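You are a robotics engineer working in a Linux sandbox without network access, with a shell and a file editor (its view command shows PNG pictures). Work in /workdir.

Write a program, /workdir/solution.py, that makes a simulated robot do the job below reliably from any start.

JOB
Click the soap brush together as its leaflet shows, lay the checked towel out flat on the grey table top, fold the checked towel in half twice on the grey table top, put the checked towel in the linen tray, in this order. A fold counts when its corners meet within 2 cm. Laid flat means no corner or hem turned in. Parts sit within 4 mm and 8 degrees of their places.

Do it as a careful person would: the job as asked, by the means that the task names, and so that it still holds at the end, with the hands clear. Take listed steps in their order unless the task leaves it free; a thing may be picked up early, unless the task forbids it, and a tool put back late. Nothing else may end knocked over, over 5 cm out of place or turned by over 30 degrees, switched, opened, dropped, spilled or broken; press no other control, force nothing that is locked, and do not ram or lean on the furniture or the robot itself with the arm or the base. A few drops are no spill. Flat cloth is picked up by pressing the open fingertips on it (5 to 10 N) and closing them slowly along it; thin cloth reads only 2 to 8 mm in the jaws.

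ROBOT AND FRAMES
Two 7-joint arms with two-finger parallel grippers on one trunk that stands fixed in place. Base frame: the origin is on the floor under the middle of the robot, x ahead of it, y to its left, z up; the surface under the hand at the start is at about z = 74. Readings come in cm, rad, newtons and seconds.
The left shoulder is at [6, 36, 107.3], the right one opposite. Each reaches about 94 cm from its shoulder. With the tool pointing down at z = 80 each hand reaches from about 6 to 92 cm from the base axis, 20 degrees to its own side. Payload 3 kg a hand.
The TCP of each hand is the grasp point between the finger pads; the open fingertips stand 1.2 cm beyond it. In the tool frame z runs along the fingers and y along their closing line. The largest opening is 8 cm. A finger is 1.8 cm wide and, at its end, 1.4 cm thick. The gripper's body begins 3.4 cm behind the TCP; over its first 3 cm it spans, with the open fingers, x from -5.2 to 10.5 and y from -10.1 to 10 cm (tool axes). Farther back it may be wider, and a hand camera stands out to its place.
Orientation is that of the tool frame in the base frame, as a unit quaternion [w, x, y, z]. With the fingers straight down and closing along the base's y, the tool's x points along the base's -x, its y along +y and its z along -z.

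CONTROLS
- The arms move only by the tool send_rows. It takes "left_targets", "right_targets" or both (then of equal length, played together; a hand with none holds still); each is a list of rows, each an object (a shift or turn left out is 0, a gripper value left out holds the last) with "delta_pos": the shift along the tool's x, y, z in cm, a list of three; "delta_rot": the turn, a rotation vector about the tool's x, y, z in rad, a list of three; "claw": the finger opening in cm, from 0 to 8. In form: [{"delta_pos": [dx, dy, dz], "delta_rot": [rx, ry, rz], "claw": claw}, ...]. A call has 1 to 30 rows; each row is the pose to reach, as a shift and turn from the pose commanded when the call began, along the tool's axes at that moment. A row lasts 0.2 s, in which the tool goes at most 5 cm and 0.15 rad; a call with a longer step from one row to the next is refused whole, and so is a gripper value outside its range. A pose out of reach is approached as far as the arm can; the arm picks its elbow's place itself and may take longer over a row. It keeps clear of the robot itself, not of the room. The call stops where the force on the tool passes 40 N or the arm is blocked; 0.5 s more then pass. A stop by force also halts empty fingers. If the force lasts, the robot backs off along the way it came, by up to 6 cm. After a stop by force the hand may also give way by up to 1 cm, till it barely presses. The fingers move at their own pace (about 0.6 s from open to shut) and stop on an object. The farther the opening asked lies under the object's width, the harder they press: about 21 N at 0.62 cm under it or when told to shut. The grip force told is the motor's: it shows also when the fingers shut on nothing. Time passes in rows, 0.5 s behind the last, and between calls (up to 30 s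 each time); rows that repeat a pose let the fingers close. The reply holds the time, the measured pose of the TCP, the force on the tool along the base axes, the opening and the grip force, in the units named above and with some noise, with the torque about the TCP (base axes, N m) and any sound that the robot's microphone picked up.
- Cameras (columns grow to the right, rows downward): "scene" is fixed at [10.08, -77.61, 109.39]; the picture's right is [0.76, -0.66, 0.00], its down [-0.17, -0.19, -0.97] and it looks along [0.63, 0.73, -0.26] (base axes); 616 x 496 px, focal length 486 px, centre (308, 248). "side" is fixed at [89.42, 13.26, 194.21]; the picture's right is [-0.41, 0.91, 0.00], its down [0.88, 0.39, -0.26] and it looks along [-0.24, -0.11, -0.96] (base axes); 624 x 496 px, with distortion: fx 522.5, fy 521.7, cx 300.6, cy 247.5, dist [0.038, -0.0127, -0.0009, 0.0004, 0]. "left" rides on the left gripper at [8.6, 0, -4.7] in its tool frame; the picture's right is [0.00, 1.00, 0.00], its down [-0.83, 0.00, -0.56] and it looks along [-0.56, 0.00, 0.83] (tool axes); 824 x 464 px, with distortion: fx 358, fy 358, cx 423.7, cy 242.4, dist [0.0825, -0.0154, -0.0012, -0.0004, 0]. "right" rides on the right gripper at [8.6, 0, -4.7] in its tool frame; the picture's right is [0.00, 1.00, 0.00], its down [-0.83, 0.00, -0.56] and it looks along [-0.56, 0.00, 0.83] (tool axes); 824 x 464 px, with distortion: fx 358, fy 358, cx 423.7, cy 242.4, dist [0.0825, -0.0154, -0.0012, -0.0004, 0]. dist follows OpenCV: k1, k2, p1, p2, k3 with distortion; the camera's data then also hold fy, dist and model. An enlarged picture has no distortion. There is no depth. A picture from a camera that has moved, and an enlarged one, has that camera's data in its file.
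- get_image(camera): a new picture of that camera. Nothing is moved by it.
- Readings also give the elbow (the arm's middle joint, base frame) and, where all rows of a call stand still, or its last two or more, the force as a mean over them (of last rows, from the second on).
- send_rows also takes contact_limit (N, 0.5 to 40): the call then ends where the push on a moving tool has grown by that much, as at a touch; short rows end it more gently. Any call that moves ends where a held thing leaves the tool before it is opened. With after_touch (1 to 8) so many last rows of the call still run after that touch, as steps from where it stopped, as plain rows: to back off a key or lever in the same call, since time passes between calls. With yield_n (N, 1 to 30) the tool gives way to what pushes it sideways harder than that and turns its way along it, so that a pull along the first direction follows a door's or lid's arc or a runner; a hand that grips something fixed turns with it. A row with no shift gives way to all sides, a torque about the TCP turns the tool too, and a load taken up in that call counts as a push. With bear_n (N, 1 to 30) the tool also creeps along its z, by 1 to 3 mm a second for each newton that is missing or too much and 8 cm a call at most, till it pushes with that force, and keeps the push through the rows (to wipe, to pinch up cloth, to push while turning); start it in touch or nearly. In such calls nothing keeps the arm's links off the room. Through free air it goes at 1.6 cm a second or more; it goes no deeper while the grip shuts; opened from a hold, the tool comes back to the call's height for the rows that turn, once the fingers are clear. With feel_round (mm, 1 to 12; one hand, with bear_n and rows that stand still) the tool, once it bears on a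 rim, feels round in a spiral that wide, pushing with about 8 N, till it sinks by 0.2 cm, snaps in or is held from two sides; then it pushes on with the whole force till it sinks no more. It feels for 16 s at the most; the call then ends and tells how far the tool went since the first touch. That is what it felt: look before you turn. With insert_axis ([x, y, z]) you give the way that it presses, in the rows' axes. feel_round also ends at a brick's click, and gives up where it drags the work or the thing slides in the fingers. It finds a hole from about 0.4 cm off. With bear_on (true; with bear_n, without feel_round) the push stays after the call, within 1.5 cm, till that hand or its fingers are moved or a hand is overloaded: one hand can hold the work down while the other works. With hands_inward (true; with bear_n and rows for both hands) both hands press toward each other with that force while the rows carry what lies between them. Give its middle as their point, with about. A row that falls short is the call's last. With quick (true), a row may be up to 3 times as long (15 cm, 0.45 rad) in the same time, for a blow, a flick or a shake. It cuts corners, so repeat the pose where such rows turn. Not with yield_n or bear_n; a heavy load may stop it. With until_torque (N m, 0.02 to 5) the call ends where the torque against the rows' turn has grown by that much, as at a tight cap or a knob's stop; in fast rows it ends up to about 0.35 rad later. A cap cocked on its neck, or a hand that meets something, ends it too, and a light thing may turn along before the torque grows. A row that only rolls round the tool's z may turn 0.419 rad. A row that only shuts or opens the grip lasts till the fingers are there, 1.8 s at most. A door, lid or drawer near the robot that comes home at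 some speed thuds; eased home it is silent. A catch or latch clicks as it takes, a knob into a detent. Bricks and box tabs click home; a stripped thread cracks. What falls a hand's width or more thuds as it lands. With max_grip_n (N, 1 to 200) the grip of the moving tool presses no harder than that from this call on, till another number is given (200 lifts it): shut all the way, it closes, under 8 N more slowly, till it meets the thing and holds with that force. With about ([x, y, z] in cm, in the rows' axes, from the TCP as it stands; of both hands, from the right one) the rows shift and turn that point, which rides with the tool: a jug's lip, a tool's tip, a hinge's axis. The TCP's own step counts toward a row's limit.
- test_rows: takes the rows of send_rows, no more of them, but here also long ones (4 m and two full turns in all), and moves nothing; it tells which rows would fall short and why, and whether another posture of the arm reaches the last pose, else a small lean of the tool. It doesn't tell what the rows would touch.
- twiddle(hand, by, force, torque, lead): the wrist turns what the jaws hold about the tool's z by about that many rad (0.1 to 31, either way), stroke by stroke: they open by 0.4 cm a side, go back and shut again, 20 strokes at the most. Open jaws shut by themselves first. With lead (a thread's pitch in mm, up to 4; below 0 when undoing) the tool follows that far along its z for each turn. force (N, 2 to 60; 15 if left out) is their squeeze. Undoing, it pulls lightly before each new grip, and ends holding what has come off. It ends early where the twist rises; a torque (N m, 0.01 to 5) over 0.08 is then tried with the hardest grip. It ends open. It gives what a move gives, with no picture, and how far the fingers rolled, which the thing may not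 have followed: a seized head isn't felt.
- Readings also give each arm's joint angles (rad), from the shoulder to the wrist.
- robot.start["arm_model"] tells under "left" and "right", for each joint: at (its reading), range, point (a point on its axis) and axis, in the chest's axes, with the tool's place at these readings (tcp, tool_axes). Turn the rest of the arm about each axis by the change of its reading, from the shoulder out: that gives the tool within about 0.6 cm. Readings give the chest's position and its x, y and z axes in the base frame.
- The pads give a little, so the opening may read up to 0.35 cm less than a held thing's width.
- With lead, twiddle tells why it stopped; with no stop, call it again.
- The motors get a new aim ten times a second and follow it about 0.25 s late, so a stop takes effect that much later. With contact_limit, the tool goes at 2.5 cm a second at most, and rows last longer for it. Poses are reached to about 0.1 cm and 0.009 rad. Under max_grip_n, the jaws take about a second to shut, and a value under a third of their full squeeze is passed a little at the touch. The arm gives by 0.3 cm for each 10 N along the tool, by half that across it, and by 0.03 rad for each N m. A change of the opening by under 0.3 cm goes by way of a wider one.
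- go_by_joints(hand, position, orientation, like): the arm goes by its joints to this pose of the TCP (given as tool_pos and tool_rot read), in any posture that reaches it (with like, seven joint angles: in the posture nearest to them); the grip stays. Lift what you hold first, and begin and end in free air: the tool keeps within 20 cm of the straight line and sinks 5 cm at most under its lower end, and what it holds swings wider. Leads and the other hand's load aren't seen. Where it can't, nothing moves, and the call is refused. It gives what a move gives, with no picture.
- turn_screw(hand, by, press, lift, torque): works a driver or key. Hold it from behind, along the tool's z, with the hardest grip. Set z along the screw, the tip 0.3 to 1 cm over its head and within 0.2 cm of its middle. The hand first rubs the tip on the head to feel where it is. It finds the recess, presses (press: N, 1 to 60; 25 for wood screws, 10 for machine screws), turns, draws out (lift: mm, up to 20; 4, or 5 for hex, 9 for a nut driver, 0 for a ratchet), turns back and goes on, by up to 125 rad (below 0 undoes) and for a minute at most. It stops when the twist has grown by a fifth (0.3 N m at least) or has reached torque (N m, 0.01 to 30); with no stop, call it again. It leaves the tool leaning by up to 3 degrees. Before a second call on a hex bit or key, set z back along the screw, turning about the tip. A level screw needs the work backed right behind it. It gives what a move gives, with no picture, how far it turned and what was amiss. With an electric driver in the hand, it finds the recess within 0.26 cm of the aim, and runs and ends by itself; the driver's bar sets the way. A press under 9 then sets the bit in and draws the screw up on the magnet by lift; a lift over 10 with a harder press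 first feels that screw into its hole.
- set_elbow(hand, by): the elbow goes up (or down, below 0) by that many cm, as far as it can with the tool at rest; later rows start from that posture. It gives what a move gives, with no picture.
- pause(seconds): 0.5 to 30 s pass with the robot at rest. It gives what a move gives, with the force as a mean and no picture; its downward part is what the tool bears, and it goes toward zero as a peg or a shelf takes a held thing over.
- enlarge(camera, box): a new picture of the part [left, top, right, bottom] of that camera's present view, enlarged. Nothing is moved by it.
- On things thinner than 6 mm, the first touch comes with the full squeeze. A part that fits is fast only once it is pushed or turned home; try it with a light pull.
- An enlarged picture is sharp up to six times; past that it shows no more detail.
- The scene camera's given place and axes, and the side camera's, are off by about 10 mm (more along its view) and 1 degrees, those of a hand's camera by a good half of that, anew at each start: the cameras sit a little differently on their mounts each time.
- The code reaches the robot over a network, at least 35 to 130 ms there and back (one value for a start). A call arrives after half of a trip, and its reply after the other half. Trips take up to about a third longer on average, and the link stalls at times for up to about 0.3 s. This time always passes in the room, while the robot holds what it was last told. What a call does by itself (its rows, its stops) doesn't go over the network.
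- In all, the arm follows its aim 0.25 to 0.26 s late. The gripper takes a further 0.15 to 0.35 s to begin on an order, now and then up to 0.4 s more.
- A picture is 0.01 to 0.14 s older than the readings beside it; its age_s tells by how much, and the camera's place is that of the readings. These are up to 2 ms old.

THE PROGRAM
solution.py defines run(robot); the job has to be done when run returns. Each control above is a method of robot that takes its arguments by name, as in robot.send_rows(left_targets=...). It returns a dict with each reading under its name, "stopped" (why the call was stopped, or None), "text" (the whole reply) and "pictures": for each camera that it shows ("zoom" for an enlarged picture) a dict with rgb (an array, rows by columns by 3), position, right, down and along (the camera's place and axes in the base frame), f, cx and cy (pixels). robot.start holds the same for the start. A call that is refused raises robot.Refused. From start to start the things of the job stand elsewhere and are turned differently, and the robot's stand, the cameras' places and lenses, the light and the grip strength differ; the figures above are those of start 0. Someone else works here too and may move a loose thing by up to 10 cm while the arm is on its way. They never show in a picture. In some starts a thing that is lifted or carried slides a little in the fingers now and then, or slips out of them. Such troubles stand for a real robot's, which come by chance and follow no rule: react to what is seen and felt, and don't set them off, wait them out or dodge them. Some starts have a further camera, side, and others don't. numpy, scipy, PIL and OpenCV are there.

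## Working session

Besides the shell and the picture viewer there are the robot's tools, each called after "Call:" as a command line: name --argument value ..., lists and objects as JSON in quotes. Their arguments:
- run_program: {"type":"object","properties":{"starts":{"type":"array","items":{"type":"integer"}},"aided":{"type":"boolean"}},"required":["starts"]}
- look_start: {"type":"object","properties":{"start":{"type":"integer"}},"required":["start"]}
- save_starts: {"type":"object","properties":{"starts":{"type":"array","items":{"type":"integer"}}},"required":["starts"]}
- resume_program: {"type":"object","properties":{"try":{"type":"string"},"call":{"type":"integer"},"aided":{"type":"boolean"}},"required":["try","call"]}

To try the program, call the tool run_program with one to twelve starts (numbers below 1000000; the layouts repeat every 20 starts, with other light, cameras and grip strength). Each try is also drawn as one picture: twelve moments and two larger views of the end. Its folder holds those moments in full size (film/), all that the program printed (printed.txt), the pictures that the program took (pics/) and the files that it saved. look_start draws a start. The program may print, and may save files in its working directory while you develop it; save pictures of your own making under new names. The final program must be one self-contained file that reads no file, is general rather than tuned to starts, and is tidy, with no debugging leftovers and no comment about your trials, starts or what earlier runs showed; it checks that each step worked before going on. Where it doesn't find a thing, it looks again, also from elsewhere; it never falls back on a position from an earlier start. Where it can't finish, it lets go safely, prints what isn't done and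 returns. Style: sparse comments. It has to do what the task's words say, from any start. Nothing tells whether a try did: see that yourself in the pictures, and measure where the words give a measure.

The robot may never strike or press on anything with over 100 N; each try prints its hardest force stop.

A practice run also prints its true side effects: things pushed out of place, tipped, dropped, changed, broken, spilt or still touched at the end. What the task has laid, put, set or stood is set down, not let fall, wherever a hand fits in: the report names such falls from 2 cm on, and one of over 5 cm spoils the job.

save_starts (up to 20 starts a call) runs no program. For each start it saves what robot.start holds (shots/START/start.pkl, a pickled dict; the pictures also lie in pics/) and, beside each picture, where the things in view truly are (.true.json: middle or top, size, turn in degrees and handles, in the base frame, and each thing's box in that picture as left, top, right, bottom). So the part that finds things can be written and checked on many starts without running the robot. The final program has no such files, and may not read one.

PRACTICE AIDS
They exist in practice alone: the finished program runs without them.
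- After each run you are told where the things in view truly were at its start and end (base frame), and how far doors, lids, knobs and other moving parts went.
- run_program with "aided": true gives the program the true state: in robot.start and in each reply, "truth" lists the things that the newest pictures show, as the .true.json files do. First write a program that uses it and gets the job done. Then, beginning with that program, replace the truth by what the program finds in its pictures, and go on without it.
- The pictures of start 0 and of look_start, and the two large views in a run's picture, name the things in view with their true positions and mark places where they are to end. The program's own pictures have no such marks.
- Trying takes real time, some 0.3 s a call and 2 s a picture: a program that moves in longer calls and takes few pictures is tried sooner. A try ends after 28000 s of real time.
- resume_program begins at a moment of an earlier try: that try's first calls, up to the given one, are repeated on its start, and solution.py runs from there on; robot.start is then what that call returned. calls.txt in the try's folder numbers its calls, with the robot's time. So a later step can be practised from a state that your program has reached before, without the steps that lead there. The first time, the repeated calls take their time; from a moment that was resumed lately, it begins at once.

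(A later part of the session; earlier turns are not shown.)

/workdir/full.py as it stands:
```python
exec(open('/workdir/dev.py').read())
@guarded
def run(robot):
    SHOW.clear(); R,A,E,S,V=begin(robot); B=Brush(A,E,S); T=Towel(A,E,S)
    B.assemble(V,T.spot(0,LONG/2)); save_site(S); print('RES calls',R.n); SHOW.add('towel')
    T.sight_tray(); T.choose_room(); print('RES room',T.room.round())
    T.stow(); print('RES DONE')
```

View /workdir/v/a.jpg

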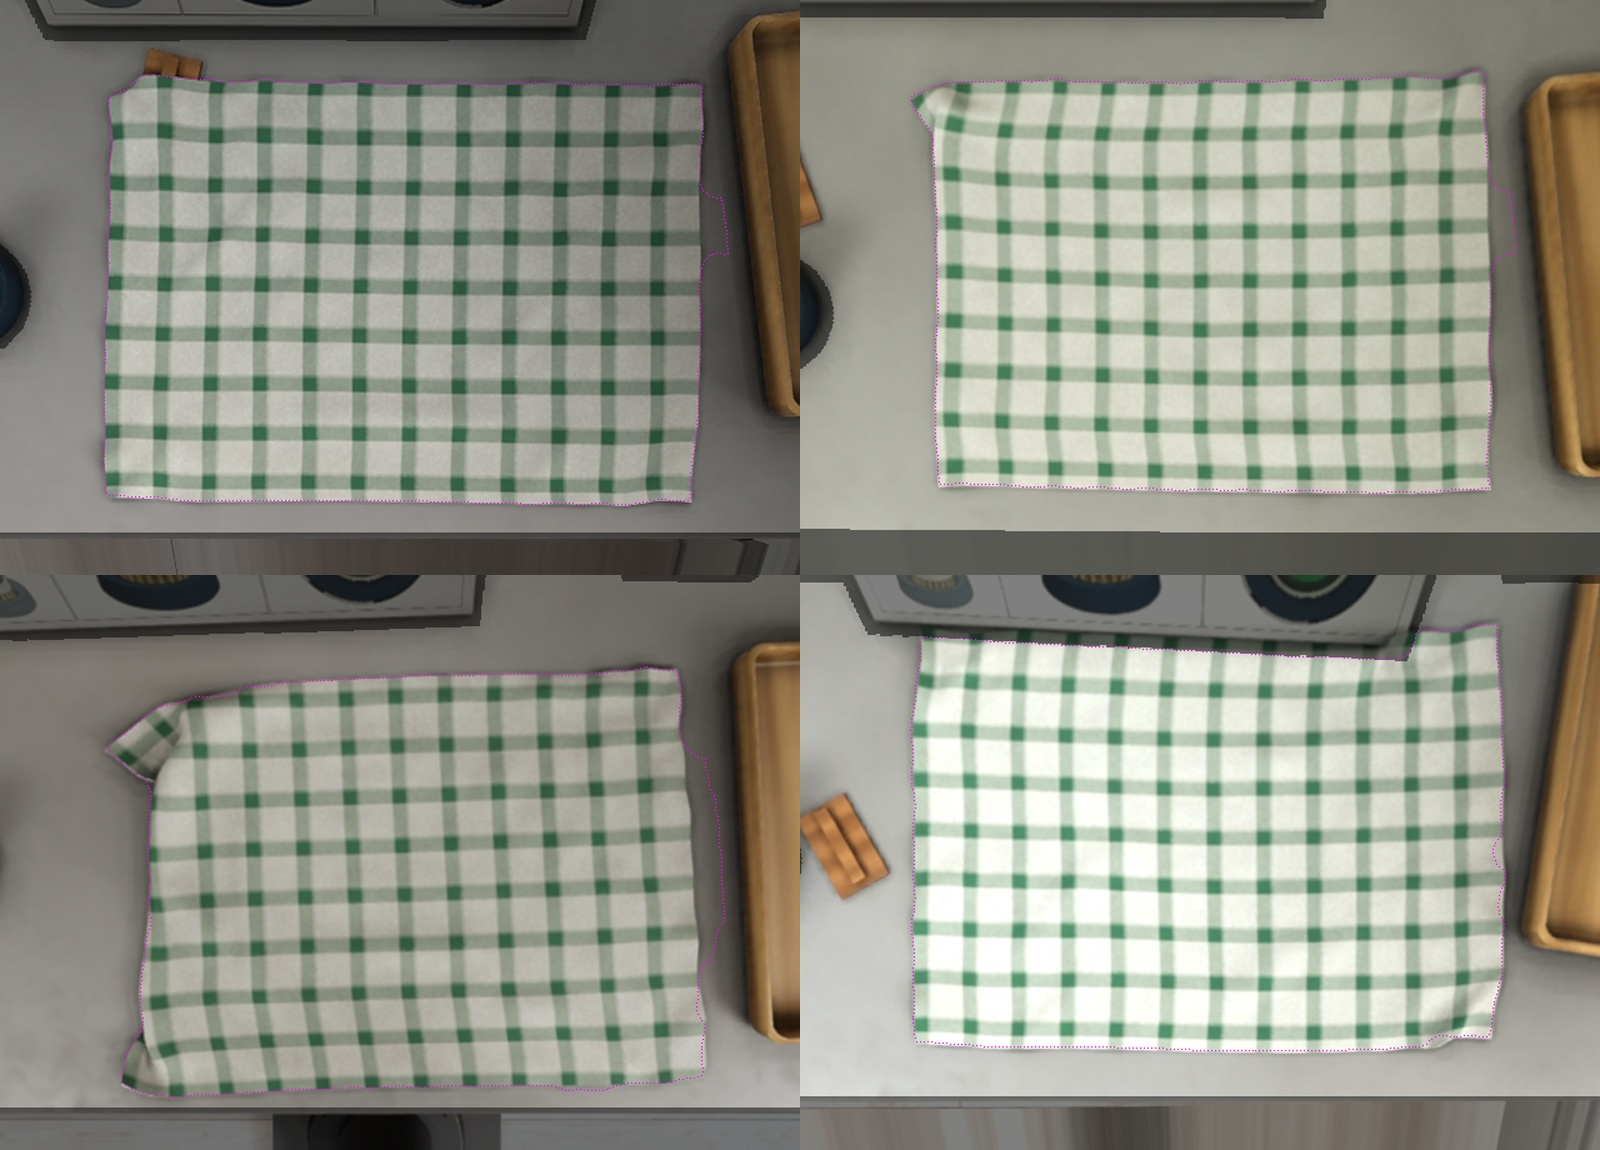

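```bash
cd /workdir && wc -l src/*.py dev.py exp.py full.py && cat src/a_base.py src/b_cam.py
```

```text
   213 src/a_base.py
   228 src/b_cam.py
    55 src/c_site.py
   164 src/d_find.py
   115 src/e_cloth.py
   308 src/f_brush.py
   389 src/g_towel.py
   191 dev.py
   262 exp.py
     7 full.py
  1932 total
import contextlib
import functools
import itertools
import math

import cv2
import numpy as np
from scipy import ndimage, optimize
from scipy.spatial.transform import Rotation

HANDS = ("left", "right")
OTHER = {"left": "right", "right": "left"}
SIDE = {"left": 1.0, "right": -1.0}
DOWN = np.diag([-1.0, 1.0, -1.0])
UP = np.array([0.0, 0.0, 1.0])
TABLE = 74.0
TIP = 1.2
ARM_LENGTH, WRIST_OFFSET, WRIST_BACK = 71.9, 8.8, 20.7
WRIST_PLAY = 2.7
EASY_POSTURE = [0.0, 0.2, 0.0, 1.8, 0.0, 1.6, 0.0]
CAMERA, CAMERA_AXIS = np.array([8.6, 0.0, -4.7]), np.array([-0.563, 0.0, 0.826])


class Failed(Exception):
    """A step could not be done."""


class Lost(Exception):
    """A thing is not where it was seen, or not held as planned; the step can be tried again."""


class Missed(Lost):
    """The fingers shut on nothing."""


def unit(v):
    v = np.asarray(v, float)
    return v / np.maximum(np.linalg.norm(v, axis=-1, keepdims=True), 1e-9)


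def dist(a, b):
    return float(np.linalg.norm(np.asarray(a, float) - np.asarray(b, float)))


def at(xy, z):
    return np.array([xy[0], xy[1], z], float)


def heading(angle):
    return np.array([math.cos(angle), math.sin(angle)])


def bearing(v):
    return math.atan2(v[1], v[0])


def left_of(v):
    return np.array([-v[1], v[0]])


def frame(angle):
    """Columns: the direction at this bearing and the one to its left."""
    return np.column_stack([heading(angle), left_of(heading(angle))])


def lattice(xs, ys, zs):
    return np.array(list(itertools.product(xs, ys, zs)), float)


def circle(radius, z, count=48):
    return np.array([at(radius * heading(a), z) for a in np.arange(count) * 2 * math.pi / count])


def resampled(path, run, steps):
    return np.column_stack([np.interp(steps, run, c) for c in path.T])


def lengths_along(path):
    return np.concatenate([[0], np.cumsum(np.linalg.norm(np.diff(path, axis=0), axis=1))])


def wrap(angle, period=2 * math.pi):
    return (angle + period / 2) % period - period / 2


def turn(vector):
    return Rotation.from_rotvec(np.asarray(vector, float)).as_matrix()


def rotvec(matrix):
    return Rotation.from_matrix(matrix).as_rotvec()


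def down(yaw=0.0, pitch=0.0):
    """Fingers down, turned by yaw; a positive pitch swings the tips ahead."""
    return turn([0, 0, yaw]) @ turn([0, -pitch, 0]) @ DOWN


class Arms:
    """Moves both hands to poses given in the base frame."""

    def __init__(self, robot):
        self.robot = robot
        self.last = robot.start
        self.heard = ""
        chest = np.array(robot.start["chest position"], float)
        self.shoulder = {h: chest + robot.start["arm_model"][h]["point"][0] for h in HANDS}

    def pos(self, hand):
        return np.array(self.last[hand + "_tool_pos"], float)

    def rot(self, hand):
        w, x, y, z = self.last[hand + "_tool_rot"]
        return Rotation.from_quat([x, y, z, w]).as_matrix()

    def pose(self, hand):
        return self.pos(hand), self.rot(hand)

    def width(self, hand):
        return float(self.last[hand + "_gripper_width"])

    def force(self, hand):
        return np.array(self.last.get(hand + "_mean force", self.last[hand + "_contact_force"]), float)

    def slack(self, hand, position, rotation):
        """How far the arm is from being stretched at this pose."""
        arm = np.asarray(position, float) - WRIST_BACK * rotation[:, 2] - self.shoulder[hand]
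        along = arm @ rotation[:, 2]
        return ARM_LENGTH - math.hypot(along, math.sqrt(arm @ arm - along ** 2) - WRIST_OFFSET)

    def leaned(self, hand, position, rotation, spare=2.0):
        """The pose with the tool leaned outward just enough to reach it."""
        axis = unit(np.cross(np.asarray(position, float) - self.shoulder[hand], UP))
        for lean in np.arange(0, 1.1, 0.03):
            tilted = turn(lean * axis) @ rotation
            if self.slack(hand, position, tilted) > spare:
                break
        return np.asarray(position, float), tilted

    def wrist(self, hand, position, yaw):
        """How far the last joint is from the middle of its range when the tool is turned to this yaw."""
        return wrap(yaw - bearing(position[:2] - self.shoulder[hand][:2]) + SIDE[hand] * math.pi / 4)

    def way(self, hand, start, end):
        """The poses from one to another, turning the way round that the wrist allows."""
        ends = []
        for position, rotation in (start, end):
            tilt = unit(np.cross(-UP, rotation[:, 2])) * math.acos(np.clip(-rotation[2, 2], -1, 1))
            yaw = bearing(-(turn(-tilt) @ rotation)[:, 0])
            ends.append(np.array([*position, *tilt, self.wrist(hand, position, yaw) - self.wrist(hand, position, 0)]))

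        def pose(share):
            v = ends[0] + share * (ends[1] - ends[0])
            return v[:3], turn(v[3:6]) @ down(v[6])

        return pose

    def send(self, rows, **options):
        """Plays rows of (position, rotation, opening or None); returns why they stopped, if they did."""
        count = max(len(r) for r in rows.values())
        for first in range(0, count, 30):
            targets = {}
            for hand, poses in rows.items():
                p0, r0 = self.pose(hand) if first == 0 else poses[first - 1][:2]
                targets[hand + "_targets"] = out = []
                for p, r, claw in poses[first:first + 30]:
                    out.append({"delta_pos": (r0.T @ (p - p0)).tolist(), "delta_rot": rotvec(r0.T @ r).tolist()})
                    if claw is not None:
                        out[-1]["claw"] = float(np.clip(claw, 0, 8))
            self.last = self.robot.send_rows(**targets, **options)
            self.heard += str(self.last.get("heard", ""))
            if self.last["stopped"]:
                return self.last["stopped"]
            if "bear_n" not in options and any(dist(r[:first + 30][-1][0], self.pos(h)) > 1.5 for h, r in rows.items()):
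                return "the hand fell short of its aim"
        return None

    def move(self, *legs, speed=22.0, spin=0.7, claw=None, hold=0, **options):
        """Each leg maps hands to a position or to (position, rotation); the legs run one after another."""
        hands = [h for h in HANDS if any(h in leg for leg in legs)]
        now = {h: self.pose(h) for h in hands}
        rows = {h: [] for h in hands}
        for leg in legs:
            goal = dict(now)
            for h, g in leg.items():
                goal[h] = (np.asarray(g[0], float), g[1]) if isinstance(g, tuple) else (np.asarray(g, float), now[h][1])
            ways = {h: self.way(h, now[h], goal[h]) for h in hands}
            seconds = 0.01
            for way in ways.values():
                for (p0, r0), (p1, r1) in itertools.pairwise(map(way, np.linspace(0, 1, 7))):
                    seconds = max(seconds, 6 * dist(p0, p1) / speed, 6 * np.linalg.norm(rotvec(r0.T @ r1)) / spin)
            steps = math.ceil(seconds / 0.2)
            for h in hands:
                rows[h] += [(*ways[h](k / steps), (claw or {}).get(h)) for k in range(1, steps + 1)]
            now = goal
        return self.send({h: r + [r[-1]] * hold for h, r in rows.items()}, **options)

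    def go(self, hand, *stops, claw=None, **options):
        return self.move(*({hand: s} for s in stops), claw={hand: claw}, **options)

    def grip(self, hands, *openings, **options):
        return self.send({h: [(*self.pose(h), w) for w in openings] for h in hands}, **options)

    def unwind(self, hand, position, rotation):
        """Goes to a pose by the joints, if the arm fell short of it or is wound up at the shoulder."""
        joints = self.last[hand + "_joint angles"]
        if abs(joints[0]) > 1.3 or abs(joints[2]) > 0.7 or dist(self.pos(hand), position) > 3:
            with contextlib.suppress(self.robot.Refused):
                self.last = self.robot.go_by_joints(hand=hand, position=position.tolist(), like=EASY_POSTURE,
                                                    orientation=np.roll(Rotation.from_matrix(rotation).as_quat(), 1).tolist())

    def wait(self, seconds):
        self.last = self.robot.pause(seconds=seconds)


class View:
    """A picture with the place of its camera; mount corrects that place (shift and turn, camera axes)."""

    def __init__(self, picture, mount=None):
        self.rgb = np.asarray(picture["rgb"], np.uint8)
        self.lens = np.array([[picture["f"], 0, picture["cx"] - 0.5],
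                              [0, picture.get("fy", picture["f"]), picture["cy"] - 0.5], [0, 0, 1]], float)
        self.warp = np.array(picture.get("dist", np.zeros(5)), float)
        self.told = (np.array(picture["position"], float),
                     np.array([picture["right"], picture["down"], picture["along"]], float).T)
        self.clear = np.ones(self.rgb.shape[:2], np.uint8)
        self.remount(np.zeros(6) if mount is None else mount)

    def remount(self, mount):
        self.eye = self.told[0] + self.told[1] @ mount[:3]
        self.axes = self.told[1] @ turn(mount[3:])

    def pixels(self, points):
        q = (np.asarray(points, float) - self.eye) @ self.axes
        x, y = (np.clip(q[..., i] / np.maximum(q[..., 2], 1e-3), -1.5, 1.5) for i in (0, 1))
        k1, k2, p1, p2, k3 = self.warp
        rr = x * x + y * y
        gain = 1 + rr * (k1 + rr * (k2 + rr * k3))
        u = x * gain + 2 * p1 * x * y + p2 * (rr + 2 * x * x)
        v = y * gain + p1 * (rr + 2 * y * y) + 2 * p2 * x * y
        return np.stack([self.lens[0, 0] * u + self.lens[0, 2], self.lens[1, 1] * v + self.lens[1, 2]], -1)

    def own_rays(self, pixels):
        flat = cv2.undistortPointsIter(np.asarray(pixels, float).reshape(-1, 1, 2), self.lens, self.warp, None, None,
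                                       (cv2.TERM_CRITERIA_COUNT, 20, 0)).reshape(-1, 2)
        rays = np.column_stack([flat, np.ones(len(flat))])
        return rays / np.linalg.norm(rays, axis=1, keepdims=True)

    def rays(self, pixels):
        return self.own_rays(pixels) @ self.axes.T

    def hide(self, points):
        """Marks the outline of a convex body as not to be looked at."""
        if ((points - self.eye) @ self.axes[:, 2]).min() > 0.5:
            cv2.fillConvexPoly(self.clear, cv2.convexHull(self.pixels(points).astype(np.int32)), 0)

    def tones(self):
        return np.dstack(tones(self.rgb))

    def sample(self, points):
        """The tones at a table of points, and whether each is in sight."""
        uv = self.pixels(points).astype(np.float32).reshape(-1, points.shape[-2], 2)
        return (cv2.remap(self.tones, uv, None, cv2.INTER_LINEAR, borderMode=cv2.BORDER_REPLICATE).reshape(points.shape),
                cv2.remap(self.clear, uv, None, cv2.INTER_NEAREST).reshape(points.shape[:-1]) > 0)

    def edges(self, points, outward, tone=None):
        """For each row of points, how plainly an edge runs along it (at most 1), and the share of it in sight."""
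        (inside, a), (outside, b) = self.sample(points - outward), self.sample(points + outward)
        step = 10 * np.linalg.norm(inside - outside, axis=-1) if tone is None else (inside - outside) @ np.array(tone)
        seen = a & b
        return (seen * step / (1 + np.abs(step))).sum(-1) / np.maximum(seen.sum(-1), 0.5 * seen.shape[-1]), seen.mean(-1)

    def slide(self, point, z):
        """The point at height z on the line of sight through the given one."""
        ray = np.asarray(point, float) - self.eye
        return self.eye + ray * ((z - self.eye[2]) / ray[..., 2:])


def meet(eyes, rays):
    """The points nearest to bundles of lines; both arrays are (points, lines, 3)."""
    across = np.eye(3) - rays[..., :, None] * rays[..., None, :]
    return np.linalg.solve(across.sum(1) + 1e-9 * np.eye(3), (across @ eyes[..., None]).sum(1))[..., 0]


def match_features(views):
    """Pairs of sight lines to the same spots: (view, view, own ray, own ray) as arrays."""
    sift = cv2.SIFT_create(900, contrastThreshold=0.025)
    found = []
    for view in views:
        keys, codes = sift.detectAndCompute(cv2.cvtColor(view.rgb, cv2.COLOR_RGB2GRAY), None)
        found.append((view.own_rays(np.array([k.pt for k in keys]) - 0.25), codes) if len(keys) > 9 else None)
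    pairs = []
    for i, j in itertools.combinations([k for k, f in enumerate(found) if f], 2):
        base = unit(views[j].eye - views[i].eye)
        normals = np.cross(base, found[i][0] @ views[i].axes.T)
        normals /= np.linalg.norm(normals, axis=1, keepdims=True)
        near = (np.abs(normals @ (found[j][0] @ views[j].axes.T).T) < 0.06).astype(np.uint8)
        for two in cv2.BFMatcher().knnMatch(found[i][1], found[j][1], 2, near):
            if len(two) == 2 and two[0].distance < 0.7 * two[1].distance:
                pairs.append((i, j, found[i][0][two[0].queryIdx], found[j][0][two[0].trainIdx]))
    return [np.array(column) for column in zip(*pairs)]


def fit_mounts(views, owners):
    """Finds how the hand cameras sit, so that sight lines meet. Returns the mounts and the points seen."""
    pairs = match_features(views)
    if not pairs or len(pairs[0]) < 60:
        raise Failed("the hand cameras see too little to be aligned")
    index = np.column_stack(pairs[:2])
    own = np.stack(pairs[2:], 1)

    def lines(x):
        for view, hand in zip(views, owners):
            view.remount(x[:6] if hand == "left" else x[6:])
        axes = np.array([v.axes for v in views])[index]
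        return np.array([v.eye for v in views])[index], (axes @ own[..., None])[..., 0]

    def gaps(x):
        eyes, rays = lines(x)
        base = eyes[:, 1] - eyes[:, 0]
        n0, n1 = np.cross(base, rays[:, 0]), np.cross(base, rays[:, 1])
        return 358 * (n0 * rays[:, 1]).sum(1) / np.sqrt((n0 ** 2).sum(1) + (n1 ** 2).sum(1))

    prior = 0.3 / np.tile([0.5, 0.5, 0.5, 0.01, 0.01, 0.01], 2)
    x = np.zeros(12)
    for scale in (3.0, 1.0, 0.4):
        x = optimize.least_squares(lambda v: np.concatenate([gaps(v), prior * v]), x, loss="cauchy", f_scale=scale,
                                   x_scale=1 / prior, max_nfev=15).x
    eyes, rays = lines(x)
    sound = (np.abs(gaps(x)) < 0.7) & ((rays[:, 0] * rays[:, 1]).sum(1) < 0.99)
    return {"left": x[:6], "right": x[6:]}, meet(eyes[sound], rays[sound])


class Plan:
    """A picture redrawn on a level plane as seen from above, x upward and y to the left."""

    def __init__(self, view, middle, half, z, cell=0.1):
        self.view, self.z, self.cell = view, z, cell
        self.origin = np.asarray(middle, float)[:2] + half
        rows, cols = np.mgrid[:int(2 * half[0] / cell), :int(2 * half[1] / cell)]
        self.xy = np.stack([self.origin[0] - cell * rows, self.origin[1] - cell * cols], -1)
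        uv = view.pixels(np.dstack([self.xy, np.full(rows.shape, z)])).astype(np.float32)
        self.rgb = cv2.remap(view.rgb, uv, None, cv2.INTER_LINEAR, borderMode=cv2.BORDER_REPLICATE)
        self.seen = cv2.remap(view.clear, uv, None, cv2.INTER_NEAREST) > 0

    def place(self, pixels):
        return self.origin - self.cell * np.asarray(pixels, float)[..., ::-1]

    def pixel(self, places):
        return ((self.origin - np.asarray(places, float)[..., :2]) / self.cell)[..., ::-1]

    def sample(self, layer, places):
        p = self.pixel(places)
        return ndimage.map_coordinates(np.asarray(layer, np.float32), [p[..., 1], p[..., 0]], order=1)


def disc(radius):
    size = 2 * int(round(radius)) + 1
    return cv2.getStructuringElement(cv2.MORPH_ELLIPSE, (size, size))


def clearance(mask):
    """Each pixel's distance from the mask."""
    return cv2.distanceTransform((~mask).astype(np.uint8), cv2.DIST_L2, 5)


def closed(mask, radius):
    return clearance(clearance(mask) > radius) > radius


def opened(mask, radius):
    return cv2.morphologyEx(mask.astype(np.uint8), cv2.MORPH_OPEN, disc(radius)) > 0


def blobs(mask, least=1):
    """The connected pieces of a mask, largest first."""
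    count, labels, stats, _ = cv2.connectedComponentsWithStats(mask.astype(np.uint8))
    order = sorted(range(1, count), key=lambda k: -stats[k, cv2.CC_STAT_AREA])
    return [labels == k for k in order[:25] if stats[k, cv2.CC_STAT_AREA] >= least]


def blur(layer, sigma):
    return cv2.GaussianBlur(np.asarray(layer, np.float32), (0, 0), sigma)


def tones(rgb, sigma=0.8):
    """Brightness, greenness and warmth on a log scale, on which shading changes only the first."""
    r, g, b = np.moveaxis(np.log(blur(rgb, sigma) + 3), -1, 0)
    return (r + g + b) / 3, g - (r + b) / 2, r - b


def spread_over(layer, known, sigma):
    """A smooth continuation of a layer from where it is known."""
    small = [cv2.resize(np.float32(a), None, fx=0.125, fy=0.125, interpolation=cv2.INTER_AREA)
             for a in (layer * known, known)]
    level = float(np.median(layer[known])) if known.any() else float(np.median(layer))
    field = (blur(small[0], sigma / 8) + 1e-3 * level) / (blur(small[1], sigma / 8) + 1e-3)
    return cv2.resize(field, layer.shape[::-1])


class Eyes:
    """Takes pictures with the hand cameras."""

    SIGHT = unit([-0.44, 0.0, 0.90])

    def __init__(self, robot, arms):
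        self.robot, self.arms = robot, arms
        self.mounts = {h: np.zeros(6) for h in HANDS}
        self.first = {h: (robot.start["pictures"][h], *arms.pose(h)) for h in HANDS}

    def pose_for(self, hand, target, distance, yaw=0.0, pitch=-0.45):
        """A pose from which the target is seen clear of the fingers, from as steep as the arm allows."""
        for lean in np.arange(pitch, 0.9, 0.05):
            rotation = down(yaw, lean)
            position = np.asarray(target, float) - rotation @ (CAMERA + distance * self.SIGHT)
            if self.arms.slack(hand, position, rotation) > 3.0:
                break
        return position, rotation

    def look(self, hand, points=None):
        """A view from this hand, enlarged to the given points if there are any."""
        position, rotation = self.arms.pose(hand)
        if points is None:
            picture = self.robot.get_image(camera=hand)["pictures"][hand]
        else:
            picture, p0, r0 = self.first[hand]
            uv = View(picture, self.mounts[hand]).pixels((points - position) @ rotation @ r0.T + p0)
            size = np.array(picture["rgb"].shape[1::-1])
            low = np.clip(uv.min(0), 0, size - 80)
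            high = np.clip(uv.max(0), low + 80, size)
            picture = self.robot.enlarge(camera=hand, box=[int(v) for v in (*low, *high)])["pictures"]["zoom"]
        view = View(picture, self.mounts[hand])
        for side in (-1, 1):
            inner = self.arms.width(hand) / 2 - 0.2
            finger = np.vstack([lattice((-1.1, 1.1), (inner, inner + 1.9), (-0.5, TIP + 0.1)),
                                lattice((-1.3, 1.3), (inner, inner + 3.6), (-3.4,))])
            view.hide(finger * [1, side, 1] @ rotation.T + position)
        position, rotation = self.arms.pose(OTHER[hand])
        view.hide(lattice((-5, 5), (-10.5, 10.5), (-12, -3)) @ rotation.T + position)
        return view
```

```bash
cd /workdir && cat src/e_cloth.py
```

```text
LONG, SHORT = 47.0, 33.0
# Flat, folded once and folded twice: the range of lengths, the range of widths and the least area.
SHAPES = (((44.8, 48.5), (31.7, 34.2), 0.978 * LONG * SHORT),
          ((45.0, 48.8), (15.0, 17.6), 0.48 * LONG * SHORT),
          ((21.5, 24.6), (15.5, 18.0), 0.23 * LONG * SHORT))
NIPS = ((False, 2.4, 4.5), (True, 3.1, 3.6), (False, 3.2, 6.0), (True, 4.5, 5.5))
EMPTY, ANY_PLIES, FOUR_PLIES = 0.07, (0.11, 1.7), (0.35, 0.8)
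ROUNDS = 10


class Corner:
    """A convex point of the towel's outline."""

    def __init__(self, place, inward, flaw):
        self.place, self.inward, self.flaw = place, inward, flaw


def cloth_layers(rgb, seen, cell):
    """The masks of the green stripes in a picture and of the whole checked cloth."""
    light, green, warm = tones(rgb)
    if not seen.any():
        return seen, seen
    plain = seen & (np.abs(warm - np.median(warm[seen & (np.abs(warm) < 0.45)])) < 0.15)
    green = green - np.percentile(green[plain], 20)
    warm = warm - np.median(warm[plain])
    stripes = opened(seen & (green > 0.045) & (warm < 0.2) & (warm > -0.15 - 1.5 * green), 1)
    away = clearance(stripes) * cell
    table = plain & (away > 3.0)
    for _ in range(3):
        lift = light - spread_over(light, table, 3 / cell)
        table &= lift > -0.06
    even = np.hypot(*np.gradient(blur(light, 1.2))) < 0.016
    table = ndimage.binary_propagation(table & even, mask=even)
    white = plain & (away < 3.0) & (lift > 0.1) & ~table
    white &= light - spread_over(light, white, 2 / cell) > -1.2 * lift
    pieces = blobs(closed(stripes | opened(white, 1), 1.5 / cell))
    if not pieces:
        return stripes, np.zeros_like(seen)
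    return stripes, ndimage.binary_fill_holes(max(pieces, key=lambda m: (m & stripes).sum()))


class Cloth:
    """The towel as it shows in a plan of the table."""

    def __init__(self, plan):
        self.plan = plan
        self.stripes, self.mask = cloth_layers(plan.rgb, plan.seen, plan.cell)
        self.area = self.mask.sum() * plan.cell ** 2
        self.outline = np.zeros((0, 2))
        if self.area > 20:
            contours, _ = cv2.findContours(self.mask.astype(np.uint8), cv2.RETR_EXTERNAL, cv2.CHAIN_APPROX_NONE)
            ring = ndimage.gaussian_filter1d(plan.place(max(contours, key=len)[:, 0]), 1.5, axis=0, mode="wrap")
            run = lengths_along(ring)
            self.outline = resampled(ring, run, np.arange(0, run[-1], 0.1))
            self.middle = plan.xy[self.mask].mean(0)

    def weave(self, place):
        """The bearing of the stripes about a place, up to a quarter turn."""
        dx, dy = np.gradient(tones(self.plan.rgb, 2.0)[1])
        slope = (dx + 1j * dy)[(np.linalg.norm(self.plan.xy - place, axis=-1) < 4.5) & (clearance(~self.mask) > 5)]
        return np.angle((slope ** 4 / (np.abs(slope) ** 2 + 1e-12)).sum()) / 4 % (math.pi / 2)

    def corners(self):
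        """The outline's points; the flaw tells how far each is from a square corner with straight sides."""
        ring = self.outline
        if len(ring) < 150:
            return []
        sides = {n: [np.arctan2(*(np.roll(ring, s * n, 0) - ring).T[::-1]) for s in (1, -1)] for n in (12, 25, 45)}
        angle = {n: (a - b) % (2 * math.pi) for n, (a, b) in sides.items()}
        hidden = self.plan.sample(clearance(~np.pad(self.plan.seen[1:-1, 1:-1], 1)), ring) * self.plan.cell < 1.0
        found = []
        for i in np.flatnonzero((angle[25] == ndimage.minimum_filter1d(angle[25], 35, mode="wrap"))
                                & (angle[25] < 2.5) & ~hidden):
            bent = sum(abs(wrap(sides[12][k][i] - sides[45][k][i])) for k in (0, 1))
            found.append(Corner(ring[i], heading(sides[45][1][i] + angle[45][i] / 2),
                                abs(angle[25][i] - 1.65) + 0.7 * bent))
        return found


class Sheet:
    """The quadrilateral that fits an outline: corners near left, far left, far right, near right."""

    def __init__(self, outline):
        box = cv2.boxPoints(cv2.minAreaRect(outline.astype(np.float32))).astype(float)
        along = unit(max(box[1] - box[0], box[2] - box[1], key=np.linalg.norm))
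        axes = frame(wrap(bearing(along) - math.pi / 2, math.pi))
        box = np.array([box[np.argmax(box @ axes @ signs)] for signs in ((-1, 1), (1, 1), (1, -1), (-1, -1))])
        self.corners = np.array([self.corner(outline, box[i], box[i - 1], box[i - 3]) for i in range(4)])
        a, b, c, d = self.corners
        self.middle = self.corners.mean(0)
        self.left = unit(a + b - c - d)
        self.ahead = -left_of(self.left)
        self.lengths, self.widths = np.array([dist(a, d), dist(b, c)]), np.array([dist(a, b), dist(d, c)])
        self.area = cv2.contourArea(outline.astype(np.float32))
        ring = self.corners.astype(np.float32)
        self.ragged = max(abs(cv2.pointPolygonTest(ring, tuple(map(float, p)), True)) for p in outline[::3])
        self.blunt = max(np.linalg.norm(outline - p, axis=1).min() for p in self.corners)

    def fits(self, lengths, widths, area):
        """Whether it is a neat oblong of such a size."""
        return (all(lengths[0] < v < lengths[1] for v in self.lengths) and all(widths[0] < v < widths[1] for v in self.widths)
                and self.area > area and self.ragged < 1.5 and self.blunt < 1.15)

    @staticmethod
    def corner(outline, place, *neighbours):
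        """Where the two edges that run into a corner of the bounding box meet."""
        axes = np.array([unit(n - place) for n in neighbours])
        local = (outline - place) @ axes.T
        inset = np.zeros(2)
        for k in (0, 1):
            edge = local[(local[:, 1 - k] > 2.5) & (local[:, 1 - k] < 8) & (local[:, k] < 2.5), k]
            inset[k] = np.median(edge) if len(edge) else 0.0
        return place + inset @ axes
```

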